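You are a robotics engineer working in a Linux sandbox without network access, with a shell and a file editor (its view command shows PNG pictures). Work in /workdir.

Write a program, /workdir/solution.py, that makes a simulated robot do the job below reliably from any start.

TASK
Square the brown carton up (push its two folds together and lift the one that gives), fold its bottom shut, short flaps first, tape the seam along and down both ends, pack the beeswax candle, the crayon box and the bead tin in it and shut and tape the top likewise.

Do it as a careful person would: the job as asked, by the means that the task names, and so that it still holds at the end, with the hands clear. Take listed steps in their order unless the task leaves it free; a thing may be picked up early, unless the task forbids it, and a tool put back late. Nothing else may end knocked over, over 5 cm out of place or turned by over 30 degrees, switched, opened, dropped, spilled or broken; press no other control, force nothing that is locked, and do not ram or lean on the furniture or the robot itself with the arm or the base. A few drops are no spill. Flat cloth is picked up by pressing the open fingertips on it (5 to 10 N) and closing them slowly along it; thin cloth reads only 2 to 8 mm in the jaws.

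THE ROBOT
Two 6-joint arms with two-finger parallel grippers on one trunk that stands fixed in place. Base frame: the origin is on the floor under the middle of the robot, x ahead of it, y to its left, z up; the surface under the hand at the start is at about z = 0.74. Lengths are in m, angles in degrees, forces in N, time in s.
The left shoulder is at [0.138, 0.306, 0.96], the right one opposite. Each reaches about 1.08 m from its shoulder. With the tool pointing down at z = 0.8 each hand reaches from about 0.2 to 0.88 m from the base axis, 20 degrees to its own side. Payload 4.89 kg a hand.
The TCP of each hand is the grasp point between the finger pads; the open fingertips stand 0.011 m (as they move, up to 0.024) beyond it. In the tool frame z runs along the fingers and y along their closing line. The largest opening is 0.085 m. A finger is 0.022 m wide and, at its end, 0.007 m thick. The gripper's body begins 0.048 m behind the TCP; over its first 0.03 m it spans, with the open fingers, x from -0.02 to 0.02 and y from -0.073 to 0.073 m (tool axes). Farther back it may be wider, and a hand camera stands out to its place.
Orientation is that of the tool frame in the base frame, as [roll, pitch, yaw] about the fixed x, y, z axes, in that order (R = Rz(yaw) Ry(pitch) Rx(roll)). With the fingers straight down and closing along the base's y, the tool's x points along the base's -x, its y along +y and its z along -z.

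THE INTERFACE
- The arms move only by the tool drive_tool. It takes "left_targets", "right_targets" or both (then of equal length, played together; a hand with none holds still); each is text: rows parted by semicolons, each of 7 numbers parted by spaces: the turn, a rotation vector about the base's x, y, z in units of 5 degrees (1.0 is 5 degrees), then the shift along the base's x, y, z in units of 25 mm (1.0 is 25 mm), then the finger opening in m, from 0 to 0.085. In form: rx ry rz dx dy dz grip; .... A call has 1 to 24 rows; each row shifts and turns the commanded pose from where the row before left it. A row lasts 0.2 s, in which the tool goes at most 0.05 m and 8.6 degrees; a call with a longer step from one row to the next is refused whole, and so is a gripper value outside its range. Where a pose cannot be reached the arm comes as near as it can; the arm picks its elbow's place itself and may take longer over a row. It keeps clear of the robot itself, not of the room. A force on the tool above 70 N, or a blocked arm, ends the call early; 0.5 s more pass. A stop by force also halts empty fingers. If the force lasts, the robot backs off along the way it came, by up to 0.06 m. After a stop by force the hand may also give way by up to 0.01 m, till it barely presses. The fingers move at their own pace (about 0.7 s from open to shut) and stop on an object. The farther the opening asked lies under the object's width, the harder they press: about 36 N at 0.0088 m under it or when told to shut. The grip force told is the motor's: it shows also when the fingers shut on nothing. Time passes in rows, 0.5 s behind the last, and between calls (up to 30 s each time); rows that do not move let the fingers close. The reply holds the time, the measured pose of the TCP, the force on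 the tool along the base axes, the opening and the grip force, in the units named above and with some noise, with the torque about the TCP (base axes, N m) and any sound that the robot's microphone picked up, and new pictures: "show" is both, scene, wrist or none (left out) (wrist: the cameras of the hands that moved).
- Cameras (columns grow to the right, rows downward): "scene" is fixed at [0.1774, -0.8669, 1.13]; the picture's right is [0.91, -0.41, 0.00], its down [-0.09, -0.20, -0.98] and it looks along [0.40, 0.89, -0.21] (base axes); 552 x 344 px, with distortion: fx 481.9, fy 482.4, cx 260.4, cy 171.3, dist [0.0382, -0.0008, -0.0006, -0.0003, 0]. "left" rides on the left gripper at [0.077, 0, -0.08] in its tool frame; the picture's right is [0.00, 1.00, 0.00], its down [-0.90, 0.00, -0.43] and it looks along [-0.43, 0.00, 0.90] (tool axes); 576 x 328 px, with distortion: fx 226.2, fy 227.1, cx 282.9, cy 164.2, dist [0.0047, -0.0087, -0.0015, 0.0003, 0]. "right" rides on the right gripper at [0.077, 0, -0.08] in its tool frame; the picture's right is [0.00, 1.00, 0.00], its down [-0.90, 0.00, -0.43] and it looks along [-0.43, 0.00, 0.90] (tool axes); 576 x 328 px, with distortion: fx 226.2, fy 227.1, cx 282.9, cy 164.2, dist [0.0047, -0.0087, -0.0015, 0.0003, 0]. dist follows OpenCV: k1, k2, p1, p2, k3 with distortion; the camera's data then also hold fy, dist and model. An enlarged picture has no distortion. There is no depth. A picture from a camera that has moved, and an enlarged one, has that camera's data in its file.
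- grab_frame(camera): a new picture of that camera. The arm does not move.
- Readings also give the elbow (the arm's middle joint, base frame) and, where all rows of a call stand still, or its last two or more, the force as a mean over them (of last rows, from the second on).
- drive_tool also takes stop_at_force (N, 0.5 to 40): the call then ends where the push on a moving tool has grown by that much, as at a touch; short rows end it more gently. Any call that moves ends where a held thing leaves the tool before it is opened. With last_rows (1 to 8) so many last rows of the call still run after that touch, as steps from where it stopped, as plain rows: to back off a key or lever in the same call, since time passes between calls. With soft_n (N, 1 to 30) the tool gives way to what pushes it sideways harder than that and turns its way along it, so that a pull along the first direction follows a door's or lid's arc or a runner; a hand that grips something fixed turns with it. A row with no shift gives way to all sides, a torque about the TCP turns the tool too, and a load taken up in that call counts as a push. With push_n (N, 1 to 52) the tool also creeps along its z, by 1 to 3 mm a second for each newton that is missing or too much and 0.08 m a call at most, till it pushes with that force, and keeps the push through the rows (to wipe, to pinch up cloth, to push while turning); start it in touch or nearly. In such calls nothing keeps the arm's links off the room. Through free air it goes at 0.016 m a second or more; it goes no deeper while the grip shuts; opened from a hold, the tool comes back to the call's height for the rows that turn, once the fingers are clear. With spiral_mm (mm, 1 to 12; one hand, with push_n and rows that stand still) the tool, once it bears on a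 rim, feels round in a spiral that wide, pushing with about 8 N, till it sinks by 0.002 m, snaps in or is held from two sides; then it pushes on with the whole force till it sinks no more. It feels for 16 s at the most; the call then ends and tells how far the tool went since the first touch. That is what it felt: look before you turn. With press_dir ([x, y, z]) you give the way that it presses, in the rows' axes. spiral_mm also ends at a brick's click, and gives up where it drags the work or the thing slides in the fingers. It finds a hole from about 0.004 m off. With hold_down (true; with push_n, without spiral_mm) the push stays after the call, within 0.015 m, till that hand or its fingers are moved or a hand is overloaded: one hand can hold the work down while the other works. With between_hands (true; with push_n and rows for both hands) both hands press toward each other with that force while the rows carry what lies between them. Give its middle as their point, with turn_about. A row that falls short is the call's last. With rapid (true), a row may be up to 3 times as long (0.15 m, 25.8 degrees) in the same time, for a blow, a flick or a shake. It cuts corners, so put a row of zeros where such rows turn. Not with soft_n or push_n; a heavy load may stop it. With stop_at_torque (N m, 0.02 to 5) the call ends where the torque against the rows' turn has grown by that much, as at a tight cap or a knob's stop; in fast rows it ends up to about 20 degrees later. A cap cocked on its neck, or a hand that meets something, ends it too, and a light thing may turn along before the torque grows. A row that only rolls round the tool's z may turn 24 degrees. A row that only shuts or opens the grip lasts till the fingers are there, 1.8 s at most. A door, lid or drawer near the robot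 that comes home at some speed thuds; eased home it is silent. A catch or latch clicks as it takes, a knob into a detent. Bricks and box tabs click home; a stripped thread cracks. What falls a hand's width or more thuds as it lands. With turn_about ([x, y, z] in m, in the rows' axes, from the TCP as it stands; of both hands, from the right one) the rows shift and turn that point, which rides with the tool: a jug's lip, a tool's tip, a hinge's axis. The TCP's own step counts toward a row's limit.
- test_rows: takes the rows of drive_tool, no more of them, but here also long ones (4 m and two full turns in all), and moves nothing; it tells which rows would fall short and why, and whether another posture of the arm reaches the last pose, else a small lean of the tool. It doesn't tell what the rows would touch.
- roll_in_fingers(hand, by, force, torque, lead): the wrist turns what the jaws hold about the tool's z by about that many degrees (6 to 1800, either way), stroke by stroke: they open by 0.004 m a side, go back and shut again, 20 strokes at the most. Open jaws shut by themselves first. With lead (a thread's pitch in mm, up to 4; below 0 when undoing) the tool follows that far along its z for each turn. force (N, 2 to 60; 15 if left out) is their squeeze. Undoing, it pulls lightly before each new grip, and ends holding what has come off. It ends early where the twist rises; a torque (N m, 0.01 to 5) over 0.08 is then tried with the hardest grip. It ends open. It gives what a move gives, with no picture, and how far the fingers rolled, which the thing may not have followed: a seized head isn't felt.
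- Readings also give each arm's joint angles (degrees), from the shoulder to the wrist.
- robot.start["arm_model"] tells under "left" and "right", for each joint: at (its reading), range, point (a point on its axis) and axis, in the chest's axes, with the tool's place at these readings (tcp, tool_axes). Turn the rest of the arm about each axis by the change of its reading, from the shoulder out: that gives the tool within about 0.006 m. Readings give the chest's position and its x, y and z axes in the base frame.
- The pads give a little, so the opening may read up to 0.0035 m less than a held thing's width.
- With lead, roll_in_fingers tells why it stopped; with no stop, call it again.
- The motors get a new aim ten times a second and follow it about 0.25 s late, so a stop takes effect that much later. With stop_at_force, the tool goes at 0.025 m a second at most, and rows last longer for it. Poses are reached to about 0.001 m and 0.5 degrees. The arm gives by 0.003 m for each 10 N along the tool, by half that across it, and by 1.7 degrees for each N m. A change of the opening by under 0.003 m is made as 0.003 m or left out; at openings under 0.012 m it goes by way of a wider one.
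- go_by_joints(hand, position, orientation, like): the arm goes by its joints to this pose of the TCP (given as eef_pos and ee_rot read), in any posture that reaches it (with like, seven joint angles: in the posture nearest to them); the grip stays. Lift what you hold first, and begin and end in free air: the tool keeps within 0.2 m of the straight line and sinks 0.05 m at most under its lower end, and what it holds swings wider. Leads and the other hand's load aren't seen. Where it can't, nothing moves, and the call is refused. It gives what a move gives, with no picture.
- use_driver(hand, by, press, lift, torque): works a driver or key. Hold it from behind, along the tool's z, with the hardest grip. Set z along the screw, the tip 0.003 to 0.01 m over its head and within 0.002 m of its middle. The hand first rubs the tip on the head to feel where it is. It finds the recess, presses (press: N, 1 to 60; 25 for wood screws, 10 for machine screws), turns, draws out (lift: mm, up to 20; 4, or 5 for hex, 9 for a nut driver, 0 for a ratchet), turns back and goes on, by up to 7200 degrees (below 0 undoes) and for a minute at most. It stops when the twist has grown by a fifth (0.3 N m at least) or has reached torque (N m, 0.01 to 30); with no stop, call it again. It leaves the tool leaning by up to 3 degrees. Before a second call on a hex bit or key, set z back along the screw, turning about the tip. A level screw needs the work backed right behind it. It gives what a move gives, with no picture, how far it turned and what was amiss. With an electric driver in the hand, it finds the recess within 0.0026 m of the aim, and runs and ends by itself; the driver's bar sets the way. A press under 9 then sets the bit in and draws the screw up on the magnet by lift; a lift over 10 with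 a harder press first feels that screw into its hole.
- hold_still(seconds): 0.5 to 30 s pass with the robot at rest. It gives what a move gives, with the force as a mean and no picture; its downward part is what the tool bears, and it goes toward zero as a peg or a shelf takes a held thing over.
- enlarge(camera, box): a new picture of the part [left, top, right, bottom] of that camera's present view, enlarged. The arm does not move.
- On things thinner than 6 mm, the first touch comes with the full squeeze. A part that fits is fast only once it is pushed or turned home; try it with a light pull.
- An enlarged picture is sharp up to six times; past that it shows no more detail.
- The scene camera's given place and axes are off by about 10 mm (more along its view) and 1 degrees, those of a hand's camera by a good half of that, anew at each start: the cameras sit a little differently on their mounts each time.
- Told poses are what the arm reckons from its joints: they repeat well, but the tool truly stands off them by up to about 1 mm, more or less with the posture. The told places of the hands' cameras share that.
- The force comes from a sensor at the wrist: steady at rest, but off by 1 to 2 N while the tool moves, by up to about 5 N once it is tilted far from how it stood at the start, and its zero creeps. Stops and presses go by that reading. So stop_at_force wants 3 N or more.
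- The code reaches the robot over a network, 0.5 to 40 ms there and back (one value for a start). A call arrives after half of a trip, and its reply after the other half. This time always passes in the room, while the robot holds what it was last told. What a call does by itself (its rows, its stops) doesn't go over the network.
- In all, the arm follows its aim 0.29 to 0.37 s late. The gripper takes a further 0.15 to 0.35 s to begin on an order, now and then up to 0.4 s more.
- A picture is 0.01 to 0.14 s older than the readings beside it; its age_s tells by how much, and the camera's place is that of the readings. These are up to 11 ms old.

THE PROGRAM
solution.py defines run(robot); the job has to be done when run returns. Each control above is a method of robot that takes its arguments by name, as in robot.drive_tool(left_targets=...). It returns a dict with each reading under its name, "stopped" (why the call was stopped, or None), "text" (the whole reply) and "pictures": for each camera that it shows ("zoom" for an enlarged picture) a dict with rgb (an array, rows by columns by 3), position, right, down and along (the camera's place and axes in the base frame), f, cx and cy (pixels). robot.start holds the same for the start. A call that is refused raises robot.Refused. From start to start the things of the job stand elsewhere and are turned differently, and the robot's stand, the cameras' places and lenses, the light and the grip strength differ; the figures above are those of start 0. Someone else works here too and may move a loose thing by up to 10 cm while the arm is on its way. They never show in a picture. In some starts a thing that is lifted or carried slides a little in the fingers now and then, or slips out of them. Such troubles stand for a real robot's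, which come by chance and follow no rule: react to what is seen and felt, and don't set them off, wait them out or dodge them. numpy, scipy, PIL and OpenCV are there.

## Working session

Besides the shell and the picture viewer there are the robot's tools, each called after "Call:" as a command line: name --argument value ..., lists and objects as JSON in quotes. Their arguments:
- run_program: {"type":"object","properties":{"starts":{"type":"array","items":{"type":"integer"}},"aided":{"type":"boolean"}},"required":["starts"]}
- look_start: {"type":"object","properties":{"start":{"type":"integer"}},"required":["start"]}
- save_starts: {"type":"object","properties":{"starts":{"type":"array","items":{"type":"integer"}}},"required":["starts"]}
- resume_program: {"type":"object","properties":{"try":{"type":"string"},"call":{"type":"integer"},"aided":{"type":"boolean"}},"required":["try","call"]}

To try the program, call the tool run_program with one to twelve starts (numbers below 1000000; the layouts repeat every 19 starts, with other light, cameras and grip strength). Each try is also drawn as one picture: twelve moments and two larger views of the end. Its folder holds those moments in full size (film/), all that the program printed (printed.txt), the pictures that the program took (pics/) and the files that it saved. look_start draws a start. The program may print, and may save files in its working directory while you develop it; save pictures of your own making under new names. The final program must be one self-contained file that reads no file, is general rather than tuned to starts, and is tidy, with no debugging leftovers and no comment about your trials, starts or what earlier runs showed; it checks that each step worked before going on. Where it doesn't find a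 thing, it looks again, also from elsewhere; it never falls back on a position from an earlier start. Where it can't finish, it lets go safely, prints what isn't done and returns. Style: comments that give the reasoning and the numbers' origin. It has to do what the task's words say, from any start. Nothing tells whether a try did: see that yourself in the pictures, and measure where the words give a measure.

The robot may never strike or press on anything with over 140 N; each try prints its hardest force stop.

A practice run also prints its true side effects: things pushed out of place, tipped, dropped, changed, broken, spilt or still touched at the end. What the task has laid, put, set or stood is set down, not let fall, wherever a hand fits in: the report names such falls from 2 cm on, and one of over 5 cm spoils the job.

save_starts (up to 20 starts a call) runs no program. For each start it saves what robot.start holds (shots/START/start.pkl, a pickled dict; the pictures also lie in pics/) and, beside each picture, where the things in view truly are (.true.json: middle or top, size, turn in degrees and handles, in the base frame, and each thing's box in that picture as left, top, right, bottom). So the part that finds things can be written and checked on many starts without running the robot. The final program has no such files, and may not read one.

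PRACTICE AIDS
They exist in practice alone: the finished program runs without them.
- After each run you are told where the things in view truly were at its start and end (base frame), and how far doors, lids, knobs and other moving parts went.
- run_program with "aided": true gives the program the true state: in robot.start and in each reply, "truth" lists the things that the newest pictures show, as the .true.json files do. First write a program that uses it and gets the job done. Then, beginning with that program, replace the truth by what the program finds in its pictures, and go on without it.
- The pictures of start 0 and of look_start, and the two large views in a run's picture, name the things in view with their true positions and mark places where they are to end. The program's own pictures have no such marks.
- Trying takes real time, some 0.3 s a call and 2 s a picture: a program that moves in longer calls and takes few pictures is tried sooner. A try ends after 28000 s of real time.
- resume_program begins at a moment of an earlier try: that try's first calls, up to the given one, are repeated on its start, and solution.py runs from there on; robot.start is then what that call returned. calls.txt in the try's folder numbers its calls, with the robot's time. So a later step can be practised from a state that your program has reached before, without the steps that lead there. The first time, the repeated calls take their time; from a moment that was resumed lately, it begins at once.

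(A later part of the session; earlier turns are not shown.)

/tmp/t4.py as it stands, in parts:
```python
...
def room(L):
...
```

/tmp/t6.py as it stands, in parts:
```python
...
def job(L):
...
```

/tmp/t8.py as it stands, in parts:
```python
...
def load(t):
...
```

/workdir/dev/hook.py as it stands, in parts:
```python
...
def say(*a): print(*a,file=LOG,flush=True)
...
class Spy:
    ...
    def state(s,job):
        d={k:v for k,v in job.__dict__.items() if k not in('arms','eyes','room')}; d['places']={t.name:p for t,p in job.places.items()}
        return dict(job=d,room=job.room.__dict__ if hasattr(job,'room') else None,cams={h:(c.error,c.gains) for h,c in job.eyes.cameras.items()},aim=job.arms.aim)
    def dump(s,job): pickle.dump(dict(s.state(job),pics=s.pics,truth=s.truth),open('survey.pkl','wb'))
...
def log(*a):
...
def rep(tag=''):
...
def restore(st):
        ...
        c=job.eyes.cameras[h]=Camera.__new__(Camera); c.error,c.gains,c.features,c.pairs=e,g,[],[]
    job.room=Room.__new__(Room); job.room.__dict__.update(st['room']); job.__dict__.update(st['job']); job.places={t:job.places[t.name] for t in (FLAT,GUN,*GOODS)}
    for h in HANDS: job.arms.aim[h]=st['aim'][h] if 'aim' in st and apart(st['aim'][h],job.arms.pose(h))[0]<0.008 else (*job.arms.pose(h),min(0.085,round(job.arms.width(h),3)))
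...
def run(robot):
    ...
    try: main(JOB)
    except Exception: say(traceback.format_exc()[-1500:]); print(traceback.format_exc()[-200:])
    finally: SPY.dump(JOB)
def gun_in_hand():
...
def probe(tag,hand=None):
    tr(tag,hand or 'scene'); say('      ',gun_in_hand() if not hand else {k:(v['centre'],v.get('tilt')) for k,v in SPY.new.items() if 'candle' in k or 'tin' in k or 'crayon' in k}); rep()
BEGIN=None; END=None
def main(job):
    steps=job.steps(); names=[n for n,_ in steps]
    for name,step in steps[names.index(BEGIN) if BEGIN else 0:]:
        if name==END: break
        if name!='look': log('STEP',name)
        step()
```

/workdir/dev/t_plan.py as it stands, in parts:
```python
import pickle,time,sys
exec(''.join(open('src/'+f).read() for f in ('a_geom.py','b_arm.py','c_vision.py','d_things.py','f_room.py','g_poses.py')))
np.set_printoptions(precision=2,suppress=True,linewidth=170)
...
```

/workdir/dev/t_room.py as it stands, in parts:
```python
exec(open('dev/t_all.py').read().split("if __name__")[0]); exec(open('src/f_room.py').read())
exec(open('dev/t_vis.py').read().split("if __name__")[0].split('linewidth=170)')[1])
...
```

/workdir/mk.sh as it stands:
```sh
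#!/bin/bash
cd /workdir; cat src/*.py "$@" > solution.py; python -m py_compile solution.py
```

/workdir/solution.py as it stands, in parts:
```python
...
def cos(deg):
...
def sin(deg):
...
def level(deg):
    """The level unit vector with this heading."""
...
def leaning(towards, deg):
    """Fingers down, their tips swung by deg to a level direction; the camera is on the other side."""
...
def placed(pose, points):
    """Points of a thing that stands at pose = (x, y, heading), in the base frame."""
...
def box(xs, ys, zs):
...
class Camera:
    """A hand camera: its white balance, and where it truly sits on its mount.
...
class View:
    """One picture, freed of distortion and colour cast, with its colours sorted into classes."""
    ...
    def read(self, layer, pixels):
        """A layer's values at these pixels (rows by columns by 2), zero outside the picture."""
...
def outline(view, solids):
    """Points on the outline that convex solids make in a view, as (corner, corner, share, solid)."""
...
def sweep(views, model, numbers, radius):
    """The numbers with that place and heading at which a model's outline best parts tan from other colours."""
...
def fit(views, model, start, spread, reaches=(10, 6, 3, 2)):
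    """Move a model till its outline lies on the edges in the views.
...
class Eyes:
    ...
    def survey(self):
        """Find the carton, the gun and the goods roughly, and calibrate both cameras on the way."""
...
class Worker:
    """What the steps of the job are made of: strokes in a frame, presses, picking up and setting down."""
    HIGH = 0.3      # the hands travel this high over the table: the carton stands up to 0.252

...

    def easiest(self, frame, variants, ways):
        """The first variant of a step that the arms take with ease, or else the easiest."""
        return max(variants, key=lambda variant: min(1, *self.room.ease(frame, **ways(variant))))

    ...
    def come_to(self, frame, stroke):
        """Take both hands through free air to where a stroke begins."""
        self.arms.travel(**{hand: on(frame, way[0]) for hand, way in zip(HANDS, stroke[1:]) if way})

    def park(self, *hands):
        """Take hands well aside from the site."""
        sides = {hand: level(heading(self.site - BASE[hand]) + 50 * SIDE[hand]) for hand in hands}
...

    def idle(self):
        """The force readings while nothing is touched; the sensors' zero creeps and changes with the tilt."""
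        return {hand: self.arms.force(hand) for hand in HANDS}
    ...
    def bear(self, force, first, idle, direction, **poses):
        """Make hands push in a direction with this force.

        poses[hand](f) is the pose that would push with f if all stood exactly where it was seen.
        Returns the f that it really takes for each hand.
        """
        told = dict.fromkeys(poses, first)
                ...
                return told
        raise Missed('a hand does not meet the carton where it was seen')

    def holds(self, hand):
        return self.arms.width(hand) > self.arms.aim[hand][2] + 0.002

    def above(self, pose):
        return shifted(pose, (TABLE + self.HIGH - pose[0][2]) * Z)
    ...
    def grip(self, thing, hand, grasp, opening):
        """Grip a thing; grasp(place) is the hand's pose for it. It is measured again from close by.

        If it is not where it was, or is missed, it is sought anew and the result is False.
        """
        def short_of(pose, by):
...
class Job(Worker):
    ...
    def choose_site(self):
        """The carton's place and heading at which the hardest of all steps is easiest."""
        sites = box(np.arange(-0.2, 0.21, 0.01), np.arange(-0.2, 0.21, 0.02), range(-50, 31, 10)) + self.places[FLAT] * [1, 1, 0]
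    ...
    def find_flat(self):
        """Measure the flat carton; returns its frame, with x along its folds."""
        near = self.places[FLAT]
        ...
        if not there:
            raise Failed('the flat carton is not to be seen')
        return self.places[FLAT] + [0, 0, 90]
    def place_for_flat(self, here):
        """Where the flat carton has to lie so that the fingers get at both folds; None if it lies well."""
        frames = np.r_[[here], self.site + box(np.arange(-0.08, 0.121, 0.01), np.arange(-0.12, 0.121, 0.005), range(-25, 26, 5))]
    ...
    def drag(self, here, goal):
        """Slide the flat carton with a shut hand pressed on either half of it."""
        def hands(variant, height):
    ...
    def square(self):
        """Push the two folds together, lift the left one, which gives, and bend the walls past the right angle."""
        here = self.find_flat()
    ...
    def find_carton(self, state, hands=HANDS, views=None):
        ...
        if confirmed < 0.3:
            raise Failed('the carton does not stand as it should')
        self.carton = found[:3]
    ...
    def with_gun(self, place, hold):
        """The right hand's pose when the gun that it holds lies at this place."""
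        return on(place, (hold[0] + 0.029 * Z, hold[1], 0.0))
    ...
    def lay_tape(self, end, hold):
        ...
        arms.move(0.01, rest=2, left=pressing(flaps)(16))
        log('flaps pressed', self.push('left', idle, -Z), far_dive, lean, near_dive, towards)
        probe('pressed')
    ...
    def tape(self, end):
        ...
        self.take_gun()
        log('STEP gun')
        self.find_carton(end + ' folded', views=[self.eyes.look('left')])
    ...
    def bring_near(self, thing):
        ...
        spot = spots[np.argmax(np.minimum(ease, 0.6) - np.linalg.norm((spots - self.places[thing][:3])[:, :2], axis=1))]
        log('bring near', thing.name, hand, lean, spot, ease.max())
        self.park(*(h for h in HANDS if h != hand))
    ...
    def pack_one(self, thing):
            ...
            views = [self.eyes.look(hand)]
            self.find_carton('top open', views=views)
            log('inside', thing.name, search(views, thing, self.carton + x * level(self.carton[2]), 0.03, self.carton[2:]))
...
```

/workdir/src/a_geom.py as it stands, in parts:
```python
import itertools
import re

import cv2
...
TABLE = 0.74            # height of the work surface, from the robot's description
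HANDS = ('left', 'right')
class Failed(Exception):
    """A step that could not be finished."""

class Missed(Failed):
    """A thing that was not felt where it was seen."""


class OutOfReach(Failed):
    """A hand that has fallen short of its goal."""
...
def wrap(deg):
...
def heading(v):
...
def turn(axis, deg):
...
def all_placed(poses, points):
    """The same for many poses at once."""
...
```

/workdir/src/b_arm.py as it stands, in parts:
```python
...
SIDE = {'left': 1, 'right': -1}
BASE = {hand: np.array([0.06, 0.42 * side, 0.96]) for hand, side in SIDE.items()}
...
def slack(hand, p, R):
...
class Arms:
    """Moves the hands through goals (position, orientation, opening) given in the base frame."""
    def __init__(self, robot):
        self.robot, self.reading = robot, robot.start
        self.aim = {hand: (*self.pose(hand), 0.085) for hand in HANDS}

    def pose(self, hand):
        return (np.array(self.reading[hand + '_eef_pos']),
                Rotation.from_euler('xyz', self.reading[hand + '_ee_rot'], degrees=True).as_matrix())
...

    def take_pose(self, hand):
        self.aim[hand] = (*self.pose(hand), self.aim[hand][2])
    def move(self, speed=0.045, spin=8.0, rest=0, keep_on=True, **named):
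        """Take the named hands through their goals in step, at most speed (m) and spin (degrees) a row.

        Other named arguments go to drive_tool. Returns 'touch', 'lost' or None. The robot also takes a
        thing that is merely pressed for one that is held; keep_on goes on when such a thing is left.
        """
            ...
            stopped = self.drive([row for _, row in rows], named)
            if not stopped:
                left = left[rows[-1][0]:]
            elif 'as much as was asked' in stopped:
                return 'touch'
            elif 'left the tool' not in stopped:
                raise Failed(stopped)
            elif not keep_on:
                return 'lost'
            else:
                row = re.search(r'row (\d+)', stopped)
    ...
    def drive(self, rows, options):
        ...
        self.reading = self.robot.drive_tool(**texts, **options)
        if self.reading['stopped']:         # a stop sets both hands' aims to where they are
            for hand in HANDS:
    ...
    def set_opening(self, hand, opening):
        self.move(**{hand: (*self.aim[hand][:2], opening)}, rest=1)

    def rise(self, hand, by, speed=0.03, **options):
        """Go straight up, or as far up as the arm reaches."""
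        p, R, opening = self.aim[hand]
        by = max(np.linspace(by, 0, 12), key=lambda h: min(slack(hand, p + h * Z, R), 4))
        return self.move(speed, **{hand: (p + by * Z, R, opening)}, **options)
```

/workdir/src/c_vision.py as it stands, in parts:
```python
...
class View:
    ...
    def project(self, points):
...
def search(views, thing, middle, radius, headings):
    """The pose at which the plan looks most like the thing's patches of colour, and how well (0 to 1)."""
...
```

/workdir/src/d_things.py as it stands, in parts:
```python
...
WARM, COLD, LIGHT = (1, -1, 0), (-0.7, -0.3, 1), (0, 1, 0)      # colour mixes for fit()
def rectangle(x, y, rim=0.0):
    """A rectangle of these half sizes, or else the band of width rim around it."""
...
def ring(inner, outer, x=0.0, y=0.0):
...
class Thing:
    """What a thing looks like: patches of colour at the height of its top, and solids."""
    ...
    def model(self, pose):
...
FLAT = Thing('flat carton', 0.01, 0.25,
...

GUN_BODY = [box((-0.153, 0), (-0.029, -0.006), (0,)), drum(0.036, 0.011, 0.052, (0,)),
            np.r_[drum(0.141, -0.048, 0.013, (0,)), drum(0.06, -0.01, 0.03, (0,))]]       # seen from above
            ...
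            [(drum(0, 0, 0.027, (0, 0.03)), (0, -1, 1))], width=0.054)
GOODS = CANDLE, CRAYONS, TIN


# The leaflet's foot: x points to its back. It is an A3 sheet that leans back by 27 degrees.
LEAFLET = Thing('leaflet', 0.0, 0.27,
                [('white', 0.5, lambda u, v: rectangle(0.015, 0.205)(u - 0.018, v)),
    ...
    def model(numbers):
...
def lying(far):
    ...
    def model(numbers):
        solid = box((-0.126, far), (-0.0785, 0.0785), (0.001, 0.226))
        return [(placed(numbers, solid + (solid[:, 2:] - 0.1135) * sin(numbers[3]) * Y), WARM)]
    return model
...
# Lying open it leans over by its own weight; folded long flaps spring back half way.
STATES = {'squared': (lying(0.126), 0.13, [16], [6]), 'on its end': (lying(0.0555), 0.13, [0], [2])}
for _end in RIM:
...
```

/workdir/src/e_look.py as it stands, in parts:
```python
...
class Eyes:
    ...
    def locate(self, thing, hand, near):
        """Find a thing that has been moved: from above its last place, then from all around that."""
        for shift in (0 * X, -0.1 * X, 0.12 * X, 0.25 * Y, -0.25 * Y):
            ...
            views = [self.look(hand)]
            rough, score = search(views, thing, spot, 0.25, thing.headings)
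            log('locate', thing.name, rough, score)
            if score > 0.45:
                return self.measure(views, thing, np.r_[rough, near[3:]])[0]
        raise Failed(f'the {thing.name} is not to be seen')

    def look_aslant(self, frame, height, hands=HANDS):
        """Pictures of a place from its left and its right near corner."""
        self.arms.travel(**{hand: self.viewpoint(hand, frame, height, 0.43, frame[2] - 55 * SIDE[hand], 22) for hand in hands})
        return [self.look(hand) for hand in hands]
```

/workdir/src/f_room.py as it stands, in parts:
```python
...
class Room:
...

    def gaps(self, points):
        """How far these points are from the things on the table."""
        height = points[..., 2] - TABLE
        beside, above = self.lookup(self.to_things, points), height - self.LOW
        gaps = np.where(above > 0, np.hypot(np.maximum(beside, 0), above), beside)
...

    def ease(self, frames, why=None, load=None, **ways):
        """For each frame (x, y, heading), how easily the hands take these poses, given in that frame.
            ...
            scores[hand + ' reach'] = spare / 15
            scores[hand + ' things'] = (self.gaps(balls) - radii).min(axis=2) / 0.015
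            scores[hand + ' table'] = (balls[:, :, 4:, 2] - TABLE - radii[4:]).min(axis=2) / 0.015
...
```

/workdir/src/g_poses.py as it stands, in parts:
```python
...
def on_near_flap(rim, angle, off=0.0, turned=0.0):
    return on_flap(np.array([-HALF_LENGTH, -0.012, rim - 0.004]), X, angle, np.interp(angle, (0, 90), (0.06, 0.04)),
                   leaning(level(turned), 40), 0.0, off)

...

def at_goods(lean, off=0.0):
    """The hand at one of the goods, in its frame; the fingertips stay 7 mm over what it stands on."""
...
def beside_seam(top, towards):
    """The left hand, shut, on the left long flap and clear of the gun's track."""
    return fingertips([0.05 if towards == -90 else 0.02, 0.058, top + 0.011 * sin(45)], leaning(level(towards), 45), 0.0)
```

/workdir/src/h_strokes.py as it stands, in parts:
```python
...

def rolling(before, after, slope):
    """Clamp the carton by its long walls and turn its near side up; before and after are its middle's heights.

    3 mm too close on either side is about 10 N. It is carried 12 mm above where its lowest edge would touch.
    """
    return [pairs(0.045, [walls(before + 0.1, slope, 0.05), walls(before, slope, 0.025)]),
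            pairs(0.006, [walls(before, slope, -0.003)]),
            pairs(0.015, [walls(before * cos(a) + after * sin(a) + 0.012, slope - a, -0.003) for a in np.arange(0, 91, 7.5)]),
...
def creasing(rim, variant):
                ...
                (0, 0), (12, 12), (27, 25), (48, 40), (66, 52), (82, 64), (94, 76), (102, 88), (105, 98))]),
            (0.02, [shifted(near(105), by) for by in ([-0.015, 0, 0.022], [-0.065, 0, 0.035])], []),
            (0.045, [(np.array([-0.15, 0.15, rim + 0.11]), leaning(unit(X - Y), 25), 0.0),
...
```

```bash
cd /workdir && python - <<'E'
s=open('src/g_poses.py').read()
s=s.replace("leaning(level(turned), 40), 0.0, off)","leaning(level(turned), np.interp(angle, (0, 90), (20, 40))), 0.0, off)")
open('src/g_poses.py','w').write(s)
s=open('src/h_strokes.py').read()
s=s.replace("(0.02, [shifted(near(105), by) for by in ([-0.015, 0, 0.022], [-0.065, 0, 0.035])], []),","(0.02, [near(105, 0.02), near(30, 0.03)], []),")
open('src/h_strokes.py','w').write(s)
E
./mk.sh dev/hook.py; python /tmp/t6.py 8 13 6 16 12 1; cat > /tmp/t11.py <<'E'
import sys,os; os.chdir('/tmp'); sys.path.insert(0,'/workdir')
from solution import *
from PIL import Image
def views(t,ns):
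    D=pickle.load(open(f'/workdir/runs/{t}/survey.pkl','rb')); cams={}
    for h,(e,g) in D['cams'].items():
        c=cams[h]=Camera.__new__(Camera); c.error,c.gains=e,g
    return D,[View(p,cams[p['cam']]) for p in D['pics'] if p['n'] in ns and p['cam'] in cams]
def draw(v,solids,s=1.5):
    im=cv2.resize(np.uint8(np.clip(v.rgb*150/v.light,0,255)),None,fx=s,fy=s,interpolation=cv2.INTER_CUBIC)
    if solids:
        for q in outline(v,solids)[4]: cv2.circle(im,tuple(np.int32((q+0.5)*s)),1,(255,0,255),-1)
    return im
def save(ims,cols=2):
    while len(ims)%cols: ims.append(ims[0]*0)
    Image.fromarray(np.vstack([np.hstack(ims[i:i+cols]) for i in range(0,len(ims),cols)])).save('/workdir/m.png')
if __name__=='__main__':
    ims=[]
    for s,n in ((19,31),(21,43),(27,41),(34,42),(25,31),(32,42)):
        D,V=views(f'039_start{s}',(n-1,n)); model,h,nums,sp=STATES['squared']; e=np.r_[D['job']['site'],nums]
        for st in (e,sweep(V,model,e,0.12)):
            f,c,d=fit(V,model,st,[0.015,0.015,5,*sp]); print(s,f,c)
        if s in(19,34): ims+=[draw(v,[x for x,_ in model(f)],1.2) for v in V]
    save(ims)
E
python - <<'E'
s=open('/workdir/src/d_things.py').read()
s=s.replace('''        solid = box((-0.126, far), (-0.0785, 0.0785), (0.001, 0.226))
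        return [(placed(numbers, solid + (solid[:, 2:] - 0.1135) * sin(numbers[3]) * Y), WARM)]''','''        solid = box((-0.126, far), (-0.0785, 0.0785), (0.001, 0.226))
        return [(placed(numbers, solid + solid[:, 2:] * (sin(numbers[3]) * Y + (cos(numbers[3]) - 1) * Z)), WARM)]''').replace("lying(0.126), 0.13, [16], [6]","lying(0.126), 0.13, [19], [5]")
open('/workdir/src/d_things.py','w').write(s)
E
cd /workdir; ./mk.sh dev/hook.py; python /tmp/t11.py
```

```text
site ease -1.0467 1 [0.6551, -0.344, 0.0]
8 1.0343821048736572
site [ 0.6551 -0.344   0.    ]
   tape bottom 0 0.4(arms#0) 0.0(arms#0) -3.9(arms#0)
   tape top 1 0.6(right reach#2) 0.6(right reach#2) -3.2(right itself#2)
   roll (0.1135, 0.0555) 0.9(right things#8) -0.3(left table#2) -1.3(right things#8)
   roll (0.12, 0.12) 0.9(right reach#2) 0.6(right things#8) 0.1(left table#2)
   crease bottom -1.0(arms#5) -1.0(arms#5) -1.8(arms#0)
   crease top -0.8(arms#5) -0.8(arms#5) -1.0(arms#5)
site ease 0.5072 10 [0.7071, -0.1293, -10.0]
13 2.5135087966918945
site [  0.7071  -0.1293 -10.    ]
   roll (0.12, 0.12) 0.6(left reach#10) 0.1(right things#2) -1.6(left reach#10)
   sq 0.5(right things#4) 0.5(right things#4)
   crease bottom 0.7(arms#5) 0.7(arms#5) 0.1(arms#5)
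   crease top 0.7(arms#5) 0.7(arms#5) 0.1(arms#5)
site ease 0.9806 14 [0.5545, 0.1503, 0.0]
6 1.8668551445007324
site [0.5545 0.1503 0.    ]
   tape top 0 0.9(right things#0) 0.9(right things#0) -0.5(right things#0)
site ease 1.4133 58 [0.5664, 0.1893, 0.0]
16 4.374226093292236
site [0.5664 0.1893 0.    ]
site ease 1.4324 51 [0.544, 0.0527, 0.0]
12 3.028019905090332
site [0.544  0.0527 0.    ]
site ease 1.533 160 [0.5963, 0.1226, 0.0]
1 3.46840238571167
site [0.5963 0.1226 0.    ]
19 [ 0.6497  0.0758  0.6697 20.8017] 0.73012674
19 [ 0.6496  0.0758  0.6754 20.8101] 0.7351884
21 [ 0.6029  0.0347 -9.2014 20.5766] 0.725539
21 [ 0.6029  0.0347 -9.2007 20.5797] 0.72615504
27 [ 0.6586 -0.3622 -0.0251 19.0547] 0.72750086
27 [ 0.6586 -0.3622 -0.0242 19.0573] 0.7270201
34 [ 0.6058  0.0914  0.3549 19.3039] 0.75476515
34 [ 0.6058  0.0916  0.4106 19.196 ] 0.772142
25 [ 0.5595  0.1314  0.2138 15.778 ] 0.8337223
25 [ 0.5595  0.1314  0.2165 15.7819] 0.83052593
32 [ 0.7404 -0.1212 -0.0005 20.2266] 0.7724537
32 [ 0.7404 -0.1212  0.0003 20.2289] 0.77237546
```

View /workdir/m.png

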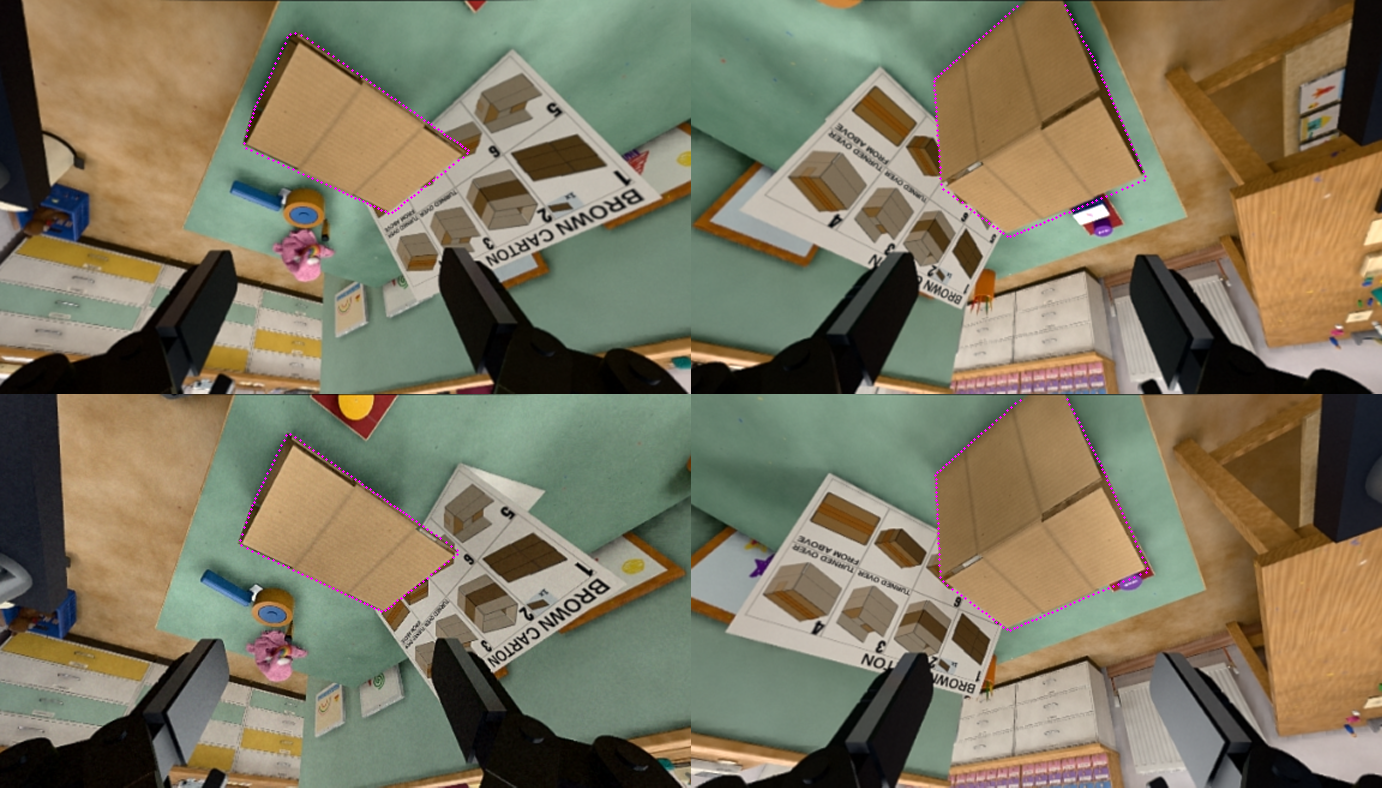

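```bash
cd /workdir && python - <<'E'
s=open('src/h_strokes.py').read()
s=s.replace("(0.02, [near(105, 0.02), near(30, 0.03)], []),","(0.02, [shifted(near(105), by) for by in ([-0.015, 0, 0.022], [-0.055, 0.01, 0.03])], []),")
open('src/h_strokes.py','w').write(s)
E
./mk.sh dev/hook.py; python /tmp/t6.py 8 13 6; python - <<'E'
import sys; sys.path.insert(0,'/tmp')
from t11 import *
D,V=views('039_start25',(104,105,106,107,115,116,117,128,129,192,193))
print([(p['n'],p['cam']) for p in D['pics'] if 95<p['n']<135])
save([draw(v,None,1.2) for v in V][:6])
E
```

```text
site ease 0.403 1 [0.6551, -0.344, 0.0]
8 1.0196895599365234
site [ 0.6551 -0.344   0.    ]
   tape bottom 0 0.4(arms#0) 0.0(arms#0) -3.9(arms#0)
   tape top 1 0.6(right reach#2) 0.6(right reach#2) -3.2(right itself#2)
   roll (0.1135, 0.0555) 0.9(right things#8) -0.3(left table#2) -1.3(right things#8)
   roll (0.12, 0.12) 0.9(right reach#2) 0.6(right things#8) 0.1(left table#2)
   crease bottom 0.4(arms#0) 0.4(arms#0) -1.8(arms#0)
site ease 1.2492 27 [0.7371, -0.1093, 0.0]
13 2.582017421722412
site [ 0.7371 -0.1093  0.    ]
site ease 0.9806 22 [0.5545, 0.1503, 0.0]
6 1.8961942195892334
site [0.5545 0.1503 0.    ]
   tape top 0 0.9(right things#0) 0.9(right things#0) -0.5(right things#0)
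[(102, 'scene'), (106, 'left'), (113, 'right'), (116, 'left'), (117, 'right'), (128, 'left'), (129, 'right')]
```

View /workdir/m.png

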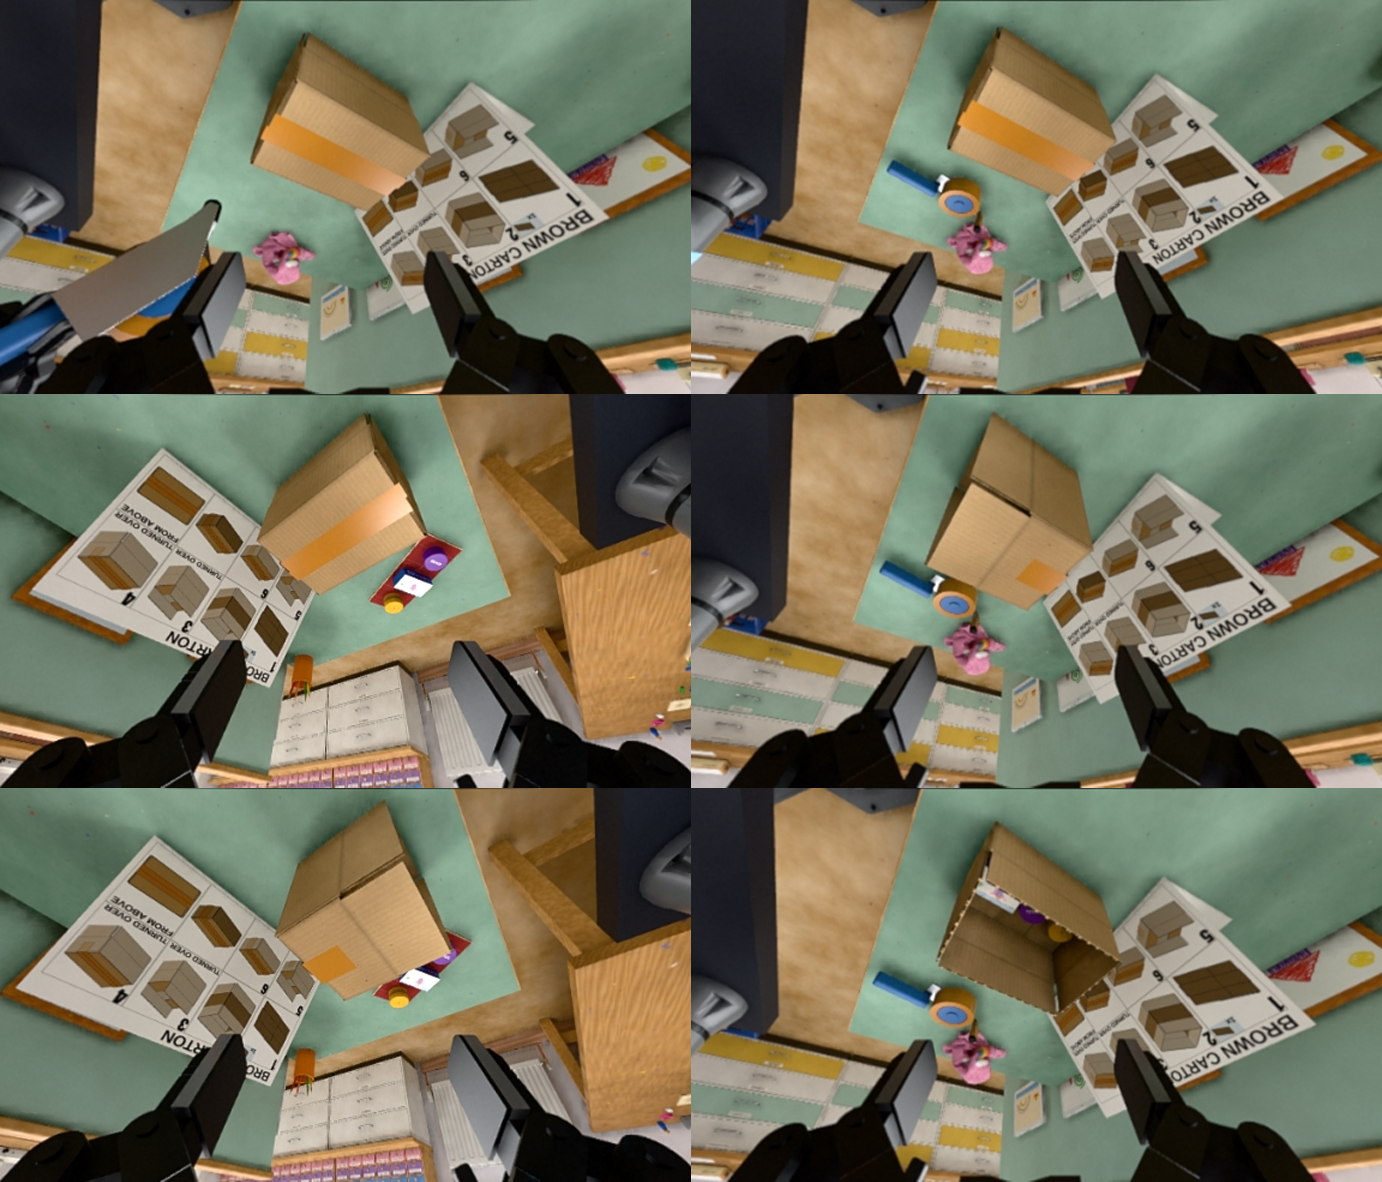

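```bash
cd /workdir
python - <<'E'
import sys; sys.path.insert(0,'/tmp')
from t11 import *
D,V=views('039_start21',range(77,91))
print([p['truth'].get('blue tape gun') for p in D['pics'] if p['n']>77][-1])
g=np.array([0.605,-0.338,48.]); ims=[]
for v in (V[1],V[2],V[-1]):
    xx,yy=np.meshgrid(np.arange(-0.2,0.2,0.0006),np.arange(0.1,-0.1,-0.0006)); 
    pts=placed(g,np.dstack([xx,yy,xx*0+0.05])); im=np.uint8(np.clip(v.read(v.rgb*150/v.light,v.project(pts)),0,255))
    for a in np.arange(-0.15,0.2,0.05): im[::6,int((a+0.2)/0.0006)]=(255,0,255)
    for a in (-0.05,0,0.05): im[int((0.1-a)/0.0006),::6]=(255,0,255)
    ims.append(im)
ims.append(cv2.resize(draw(V[1],None),ims[0].shape[1::-1]))
save(ims)
E
```

```text
{'name': 'blue tape gun', 'centre': [0.605, -0.338, 0.767], 'size': [0.307, 0.125, 0.058], 'yaw': 48.0, 'tilt': 176, 'foot_top_z': [0.727, 0.808], 'handles': [[0.53, -0.395, 0.761]]}
```

View /workdir/m.png

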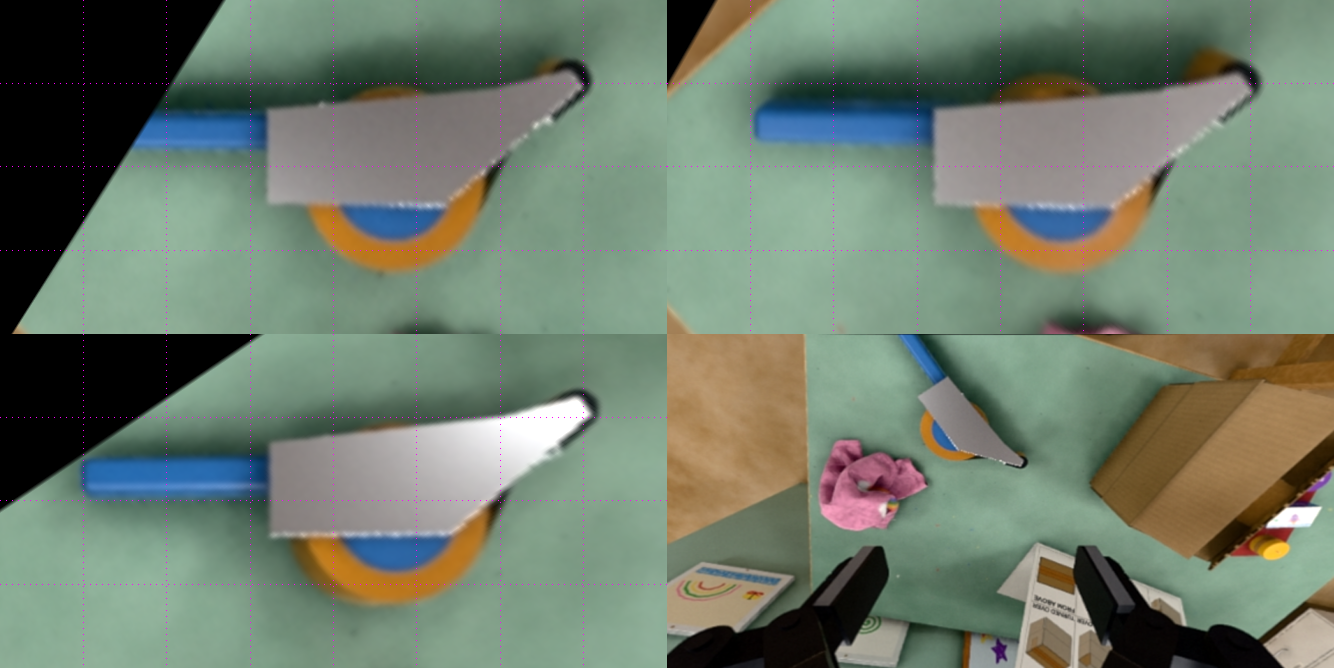

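```bash
cd /workdir && ls runs | tail -3 && git status 2>&1 | head -1; grep -n "keep_on" src/*.py | cut -c1-170; sed -n 1,12p runs/039_start21/calls.txt | cut -c1-200; grep -n "^7[5-7]\b" runs/039_start21/calls.txt | cut -c1-400
```

```text
039_start32
039_start34
040_start19
bash: line 182: git: command not found
src/b_arm.py:99:    def move(self, speed=0.045, spin=8.0, rest=0, keep_on=True, **named):
src/b_arm.py:103:        thing that is merely pressed for one that is held; keep_on goes on when such a thing is left.
src/b_arm.py:126:            elif not keep_on:
src/b_arm.py:157:    def travel(self, keep_on=True, **goals):
src/b_arm.py:164:                return self.move(keep_on=keep_on, **{hand: even_way(hand, self.aim[hand], goals[hand]) for hand in goals})
src/i_job.py:61:        return self.arms.rise(hand, max(TABLE + self.HIGH - self.arms.aim[hand][0][2], 0), keep_on=not self.holds(hand))
src/i_job.py:92:        self.arms.move(0.005, keep_on=False, stop_at_force=force, **{hand: shifted(goal, -0.012 * Z)})
1 1.8 s drive_tool
2 1.9 s grab_frame
3 2.0 s grab_frame
4 7.4 s drive_tool
5 7.4 s grab_frame
6 7.5 s grab_frame
7 11.4 s drive_tool
8 11.4 s grab_frame
9 11.5 s grab_frame
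10 13.9 s drive_tool
11 13.9 s grab_frame
12 14.0 s grab_frame
75:75 138.8 s drive_tool
76:76 141.4 s drive_tool
77:77 142.9 s drive_tool
```

```bash
cd /workdir && cp -r src /tmp/src_bak1 && python - <<'E'
def sub(f,*pairs):
    s=open('src/'+f).read()
    for a,b in zip(pairs[::2],pairs[1::2]):
        assert s.count(a)==1,(f,a,s.count(a)); s=s.replace(a,b)
    open('src/'+f,'w').write(s)
sub('a_geom.py','''class Missed(Failed):
    """A thing that was not felt where it was seen."""


''','')
sub('b_arm.py','''        self.aim = {hand: (*self.pose(hand), 0.085) for hand in HANDS}
''','''        self.aim = {hand: (*self.pose(hand), 0.085) for hand in HANDS}
        self.loads = {}         # for a hand that carries something: that thing, and the pose that puts it back
        self.rips = 0           # how often tape has been heard to come off the roll
''','''    def take_pose(self, hand):''','''    def holds(self, hand):
        return self.width(hand) > self.aim[hand][2] + 0.002

    def take_pose(self, hand):''',
"rest=0, keep_on=True, **named","rest=0, **named",
'''Returns 'touch', 'lost' or None. The robot also takes a
        thing that is merely pressed for one that is held; keep_on goes on when such a thing is left.''',
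'''Returns True if the move ended at a touch. The robot also
        stops when a hand leaves a thing that it merely pressed; then the move is taken up again.''',
'''            if not stopped:
                left = left[rows[-1][0]:]
            elif 'as much as was asked' in stopped:
                return 'touch'
            elif 'left the tool' not in stopped:
                raise Failed(stopped)
            elif not keep_on:
                return 'lost'
''','''            if stopped and self.loads:
                self.reading = self.robot.hold_still(seconds=0.5)       # empty fingers shut meanwhile
            for hand, (thing, _) in self.loads.items():
                if not self.holds(hand):
                    raise Failed(f'the {thing.name} has slipped out of the fingers')
            if not stopped:
                left = left[rows[-1][0]:]
            elif 'as much as was asked' in stopped:
                return True
            elif 'left the tool' not in stopped:
                raise Failed(stopped)
''',
'''        if self.reading['stopped']:  ''','''        self.rips += len(re.findall(r'\\brip\\b', self.reading['text']))
        if self.reading['stopped']:  ''',
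"def travel(self, keep_on=True, **goals)","def travel(self, **goals)","self.move(keep_on=keep_on, **{","self.move(**{",
'''    def rise(self, hand, by, speed=0.03, **options):
        """Go straight up, or as far up as the arm reaches."""
        p, R, opening = self.aim[hand]
        by = max(np.linspace(by, 0, 12), key=lambda h: min(slack(hand, p + h * Z, R), 4))
        return self.move(speed, **{hand: (p + by * Z, R, opening)}, **options)''',
'''    def rise(self, hand, height, speed=0.03):
        """Go straight up to this height over the table, or as far up as the arm reaches."""
        p, R, opening = self.aim[hand]
        by = max(np.linspace(max(TABLE + height - p[2], 0), 0, 12), key=lambda h: min(slack(hand, p + h * Z, R), 4))
        self.move(speed, **{hand: (p + by * Z, R, opening)})''')
sub('d_things.py','''GUN_BODY = ''','''# On its other side it shows the metal plate, which leaves an arc of the roll to be seen; the handle's end is down.
GUN_FLIPPED = Thing('tape gun', 0.045, 0.17,
                    [('tan', 0.35, lambda u, v: ring(0.04, 0.051, 0.036, -0.011)(u, v) & (v < -0.03)),
                     ('green', -0.15, lambda u, v: rectangle(0.05, 0.02)(u - 0.02, v)),
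                     ('blue', 0.5, lambda u, v: rectangle(0.05, 0.009)(u + 0.097, v - 0.0185))],
                    [(box((-0.153, -0.04), (0.008, 0.029), (0.004, 0.038)) @ turn(Y, 4) + 0.007 * Z, COLD)],
                    range(-180, 180, 6), width=0.022)

GUN_BODY = ''','''GOODS = CANDLE, CRAYONS, TIN
''','''GOODS = CANDLE, CRAYONS, TIN

# The ways that each thing may lie after a fall.
LIES = {GUN: (GUN, GUN_FLIPPED), CANDLE: (CANDLE,), CRAYONS: (CRAYONS,), TIN: (TIN,)}
''')
sub('e_look.py','''        """Find a thing that has been moved: from above its last place, then from all around that."""''','''        """Find a thing that has been moved or has fallen: from above a place, then from all around that.

        Returns the way that it lies, and its place.
        """''',
'''            rough, score = search(views, thing, spot, 0.25, thing.headings)
            log('locate', thing.name, rough, score)
            if score > 0.45:
                return self.measure(views, thing, np.r_[rough, near[3:]])[0]
''','''            found = {lie: search(views, lie, spot, 0.25, lie.headings) for lie in LIES[thing]}
            lie = max(found, key=lambda lie: found[lie][1])
            log('locate', thing.name, list(found.values()))
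            if found[lie][1] > 0.45:
                return lie, self.measure(views, lie, np.r_[found[lie][0], near[3:]])[0]
''',
'''    def look_aslant(self, frame, height, hands=HANDS):
        """Pictures of a place from its left and its right near corner."""
        self.arms.travel(**{hand: self.viewpoint(hand, frame, height, 0.43, frame[2] - 55 * SIDE[hand], 22) for hand in hands})
        return [self.look(hand) for hand in hands]''',
'''    def look_aslant(self, frame, height, distance=0.43, lean=22):
        """Pictures of a place from its left and its right near corner, by the hands that are free."""
        hands = [hand for hand in HANDS if hand not in self.arms.loads]
        self.arms.travel(**{hand: self.viewpoint(hand, frame, height, distance, frame[2] - 55 * SIDE[hand], lean)
                            for hand in hands})
        return [self.look(hand) for hand in hands]''')
sub('f_room.py','''    def gaps(self, points):
        """How far these points are from the things on the table."""''','''    def gaps(self, points, low=LOW):
        """How far these points are from the leaflet and from the low things on the table."""''',
"height - self.LOW","height - low",
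"def ease(self, frames, why=None, load=None, **ways):","def ease(self, frames, why=None, load=None, gaps=None, **ways):",
"(self.gaps(balls) - radii)","((gaps or self.gaps)(balls) - radii)")
sub('g_poses.py','''def at_goods(''','''def at_butt(nose_down, lean, camera=1, side=1):
    """The hand at the end of the handle, in the gun's frame, with the gun raised about its nose.

    camera is -1 with the camera on the nose's side, and side is -1 for a gun that lies flipped.
    The light grip lets the gun swing between the pads.
    """
    point = 0.153 * X - 0.018 * side * Y + turn(Y, nose_down) @ [-0.288, 0, 0.028]
    return point, leaning(camera * X, camera * lean), 0.018


def at_goods(''',
'''    return fingertips([0.05 if towards == -90 else 0.02, 0.058, top''','''    return fingertips([0.06, 0.025, top''')
sub('h_strokes.py','''def rolling(before, after, slope):''','''def rolling(before, after, slope, lean=0.0):''',
'''    3 mm too close on either side is about 10 N. It is carried 12 mm above where its lowest edge would touch.
    """
    return [pairs(0.045, [walls(before + 0.1, slope, 0.05), walls(before, slope, 0.025)]),
            pairs(0.006, [walls(before, slope, -0.003)]),''','''    A carton that leans to the left is pushed upright first, as it would jam between the hands.
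    3 mm too close on either side is about 10 N. It is carried 12 mm above where its lowest edge would touch.
    """
    def beside(height, left, right):
        return at_wall('left', height, slope, left), at_wall('right', height, slope, right)

    return [pairs(0.045, [beside(before + 0.1, 0.05 + 0.22 * sin(lean), 0.05), beside(before, 0.025 + 0.15 * sin(lean), 0.025)]),
            pairs(0.006, [beside(before, 0.002, 0.008), walls(before, slope, -0.003)]),''')
E
cat > src/i_job.py <<'E'


# ---------------------------------------------------------------- handling

class Worker:
    """What the steps of the job are made of: strokes in a frame, presses, picking up and setting down."""
    HIGH = 0.3      # the hands travel this high over the table: the carton stands up to 0.252

    def __init__(self, robot):
        self.arms = Arms(robot)
        self.eyes = Eyes(robot, self.arms)
        self.room = self.site = self.gun_home = None
        self.places, self.lies = {}, {thing: thing for thing in LIES}
        self.carton, self.state, self.shape = None, 'flat', None
        self.packed = []

    def easiest(self, frame, variants, ways):
        """The first variant of a step that the arms take with ease, or else the easiest."""
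        return max(variants, key=lambda variant: min(1, *self.room.ease(frame, **ways(variant))))

    def play(self, frame, strokes, rest=0):
        for speed, *poses in strokes:
            self.arms.move(speed, rest=rest, **{hand: on(frame, way) for hand, way in zip(HANDS, poses) if way})

    def come_to(self, frame, stroke):
        """Take both hands through free air to where a stroke begins."""
        self.arms.travel(**{hand: on(frame, way[0]) for hand, way in zip(HANDS, stroke[1:]) if way})

    def park(self, *hands):
        """Take hands well aside from the site."""
        sides = {hand: level(heading(self.site - BASE[hand]) + 50 * SIDE[hand]) for hand in hands}
        self.arms.travel(**{hand: (BASE[hand] + 0.47 * out + 0.15 * Z, leaning(out, 0), 0.085) for hand, out in sides.items()})

    def idle(self):
        """The force readings while nothing is touched; the sensors' zero creeps and changes with the tilt."""
        return {hand: self.arms.force(hand) for hand in HANDS}

    def push(self, hand, idle, direction):
        return (idle[hand] - self.arms.force(hand)) @ direction

    def check_squeeze(self, frame, idle, low, high):
        """Make sure that both hands press on what lies between them, and not too hard."""
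        pushes = [self.push(hand, idle, -side * level(frame[2] + 90)) for hand, side in SIDE.items()]
        log('squeeze', pushes)
        if not low < min(pushes) <= max(pushes) < high:
            raise Failed('the carton does not lie between the hands as it should')

    def bear(self, force, first, idle, direction, **poses):
        """Make hands push in a direction with this force.

        poses[hand](f) is the pose that would push with f if all stood exactly where it was seen.
        Returns the f that it really takes for each hand.
        """
        told = dict.fromkeys(poses, first)
        for _ in range(8):
            self.arms.move(0.004, rest=2, **{hand: poses[hand](told[hand]) for hand in poses})
            missing = {hand: force - self.push(hand, idle, direction) for hand in poses}
            log('bear', force, told, missing)
            told = {hand: told[hand] + np.clip(missing[hand], -10, 10) for hand in poses}
            if all(abs(m) < 0.7 + 0.1 * force for m in missing.values()):
                return told
        raise Failed('a hand does not meet the carton where it was seen')

    def above(self, pose, height=HIGH):
        return shifted(pose, (TABLE + height - pose[0][2]) * Z)

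    def locate(self, thing, hand, near):
        self.lies[thing], self.places[thing] = self.eyes.locate(thing, hand, np.r_[near[:2], self.places[thing][2:]])

    def grip(self, thing, hand, grasp, opening):
        """Grip a thing; grasp(place) is the hand's pose for it. It is measured again from close by.

        If it is not where it was, or is missed, it is sought anew for the next attempt.
        """
        def short_of(pose, by):
            return pose[0] + by * Z - 0.4 * by * pose[1][:, 2], pose[1], pose[2]

        known, lie = self.places[thing], self.lies[thing]
        hover = (*short_of(grasp(known), 0.065)[:2], 0.085)
        self.arms.travel(**{hand: self.above(hover)})
        self.arms.move(0.035, **{hand: hover})
        place, there = self.eyes.measure([self.eyes.look(hand)], lie, known)
        if there:
            self.places[thing], goal = place, grasp(place)
            self.arms.move(0.02, **{hand: short_of(goal, 0.04)})
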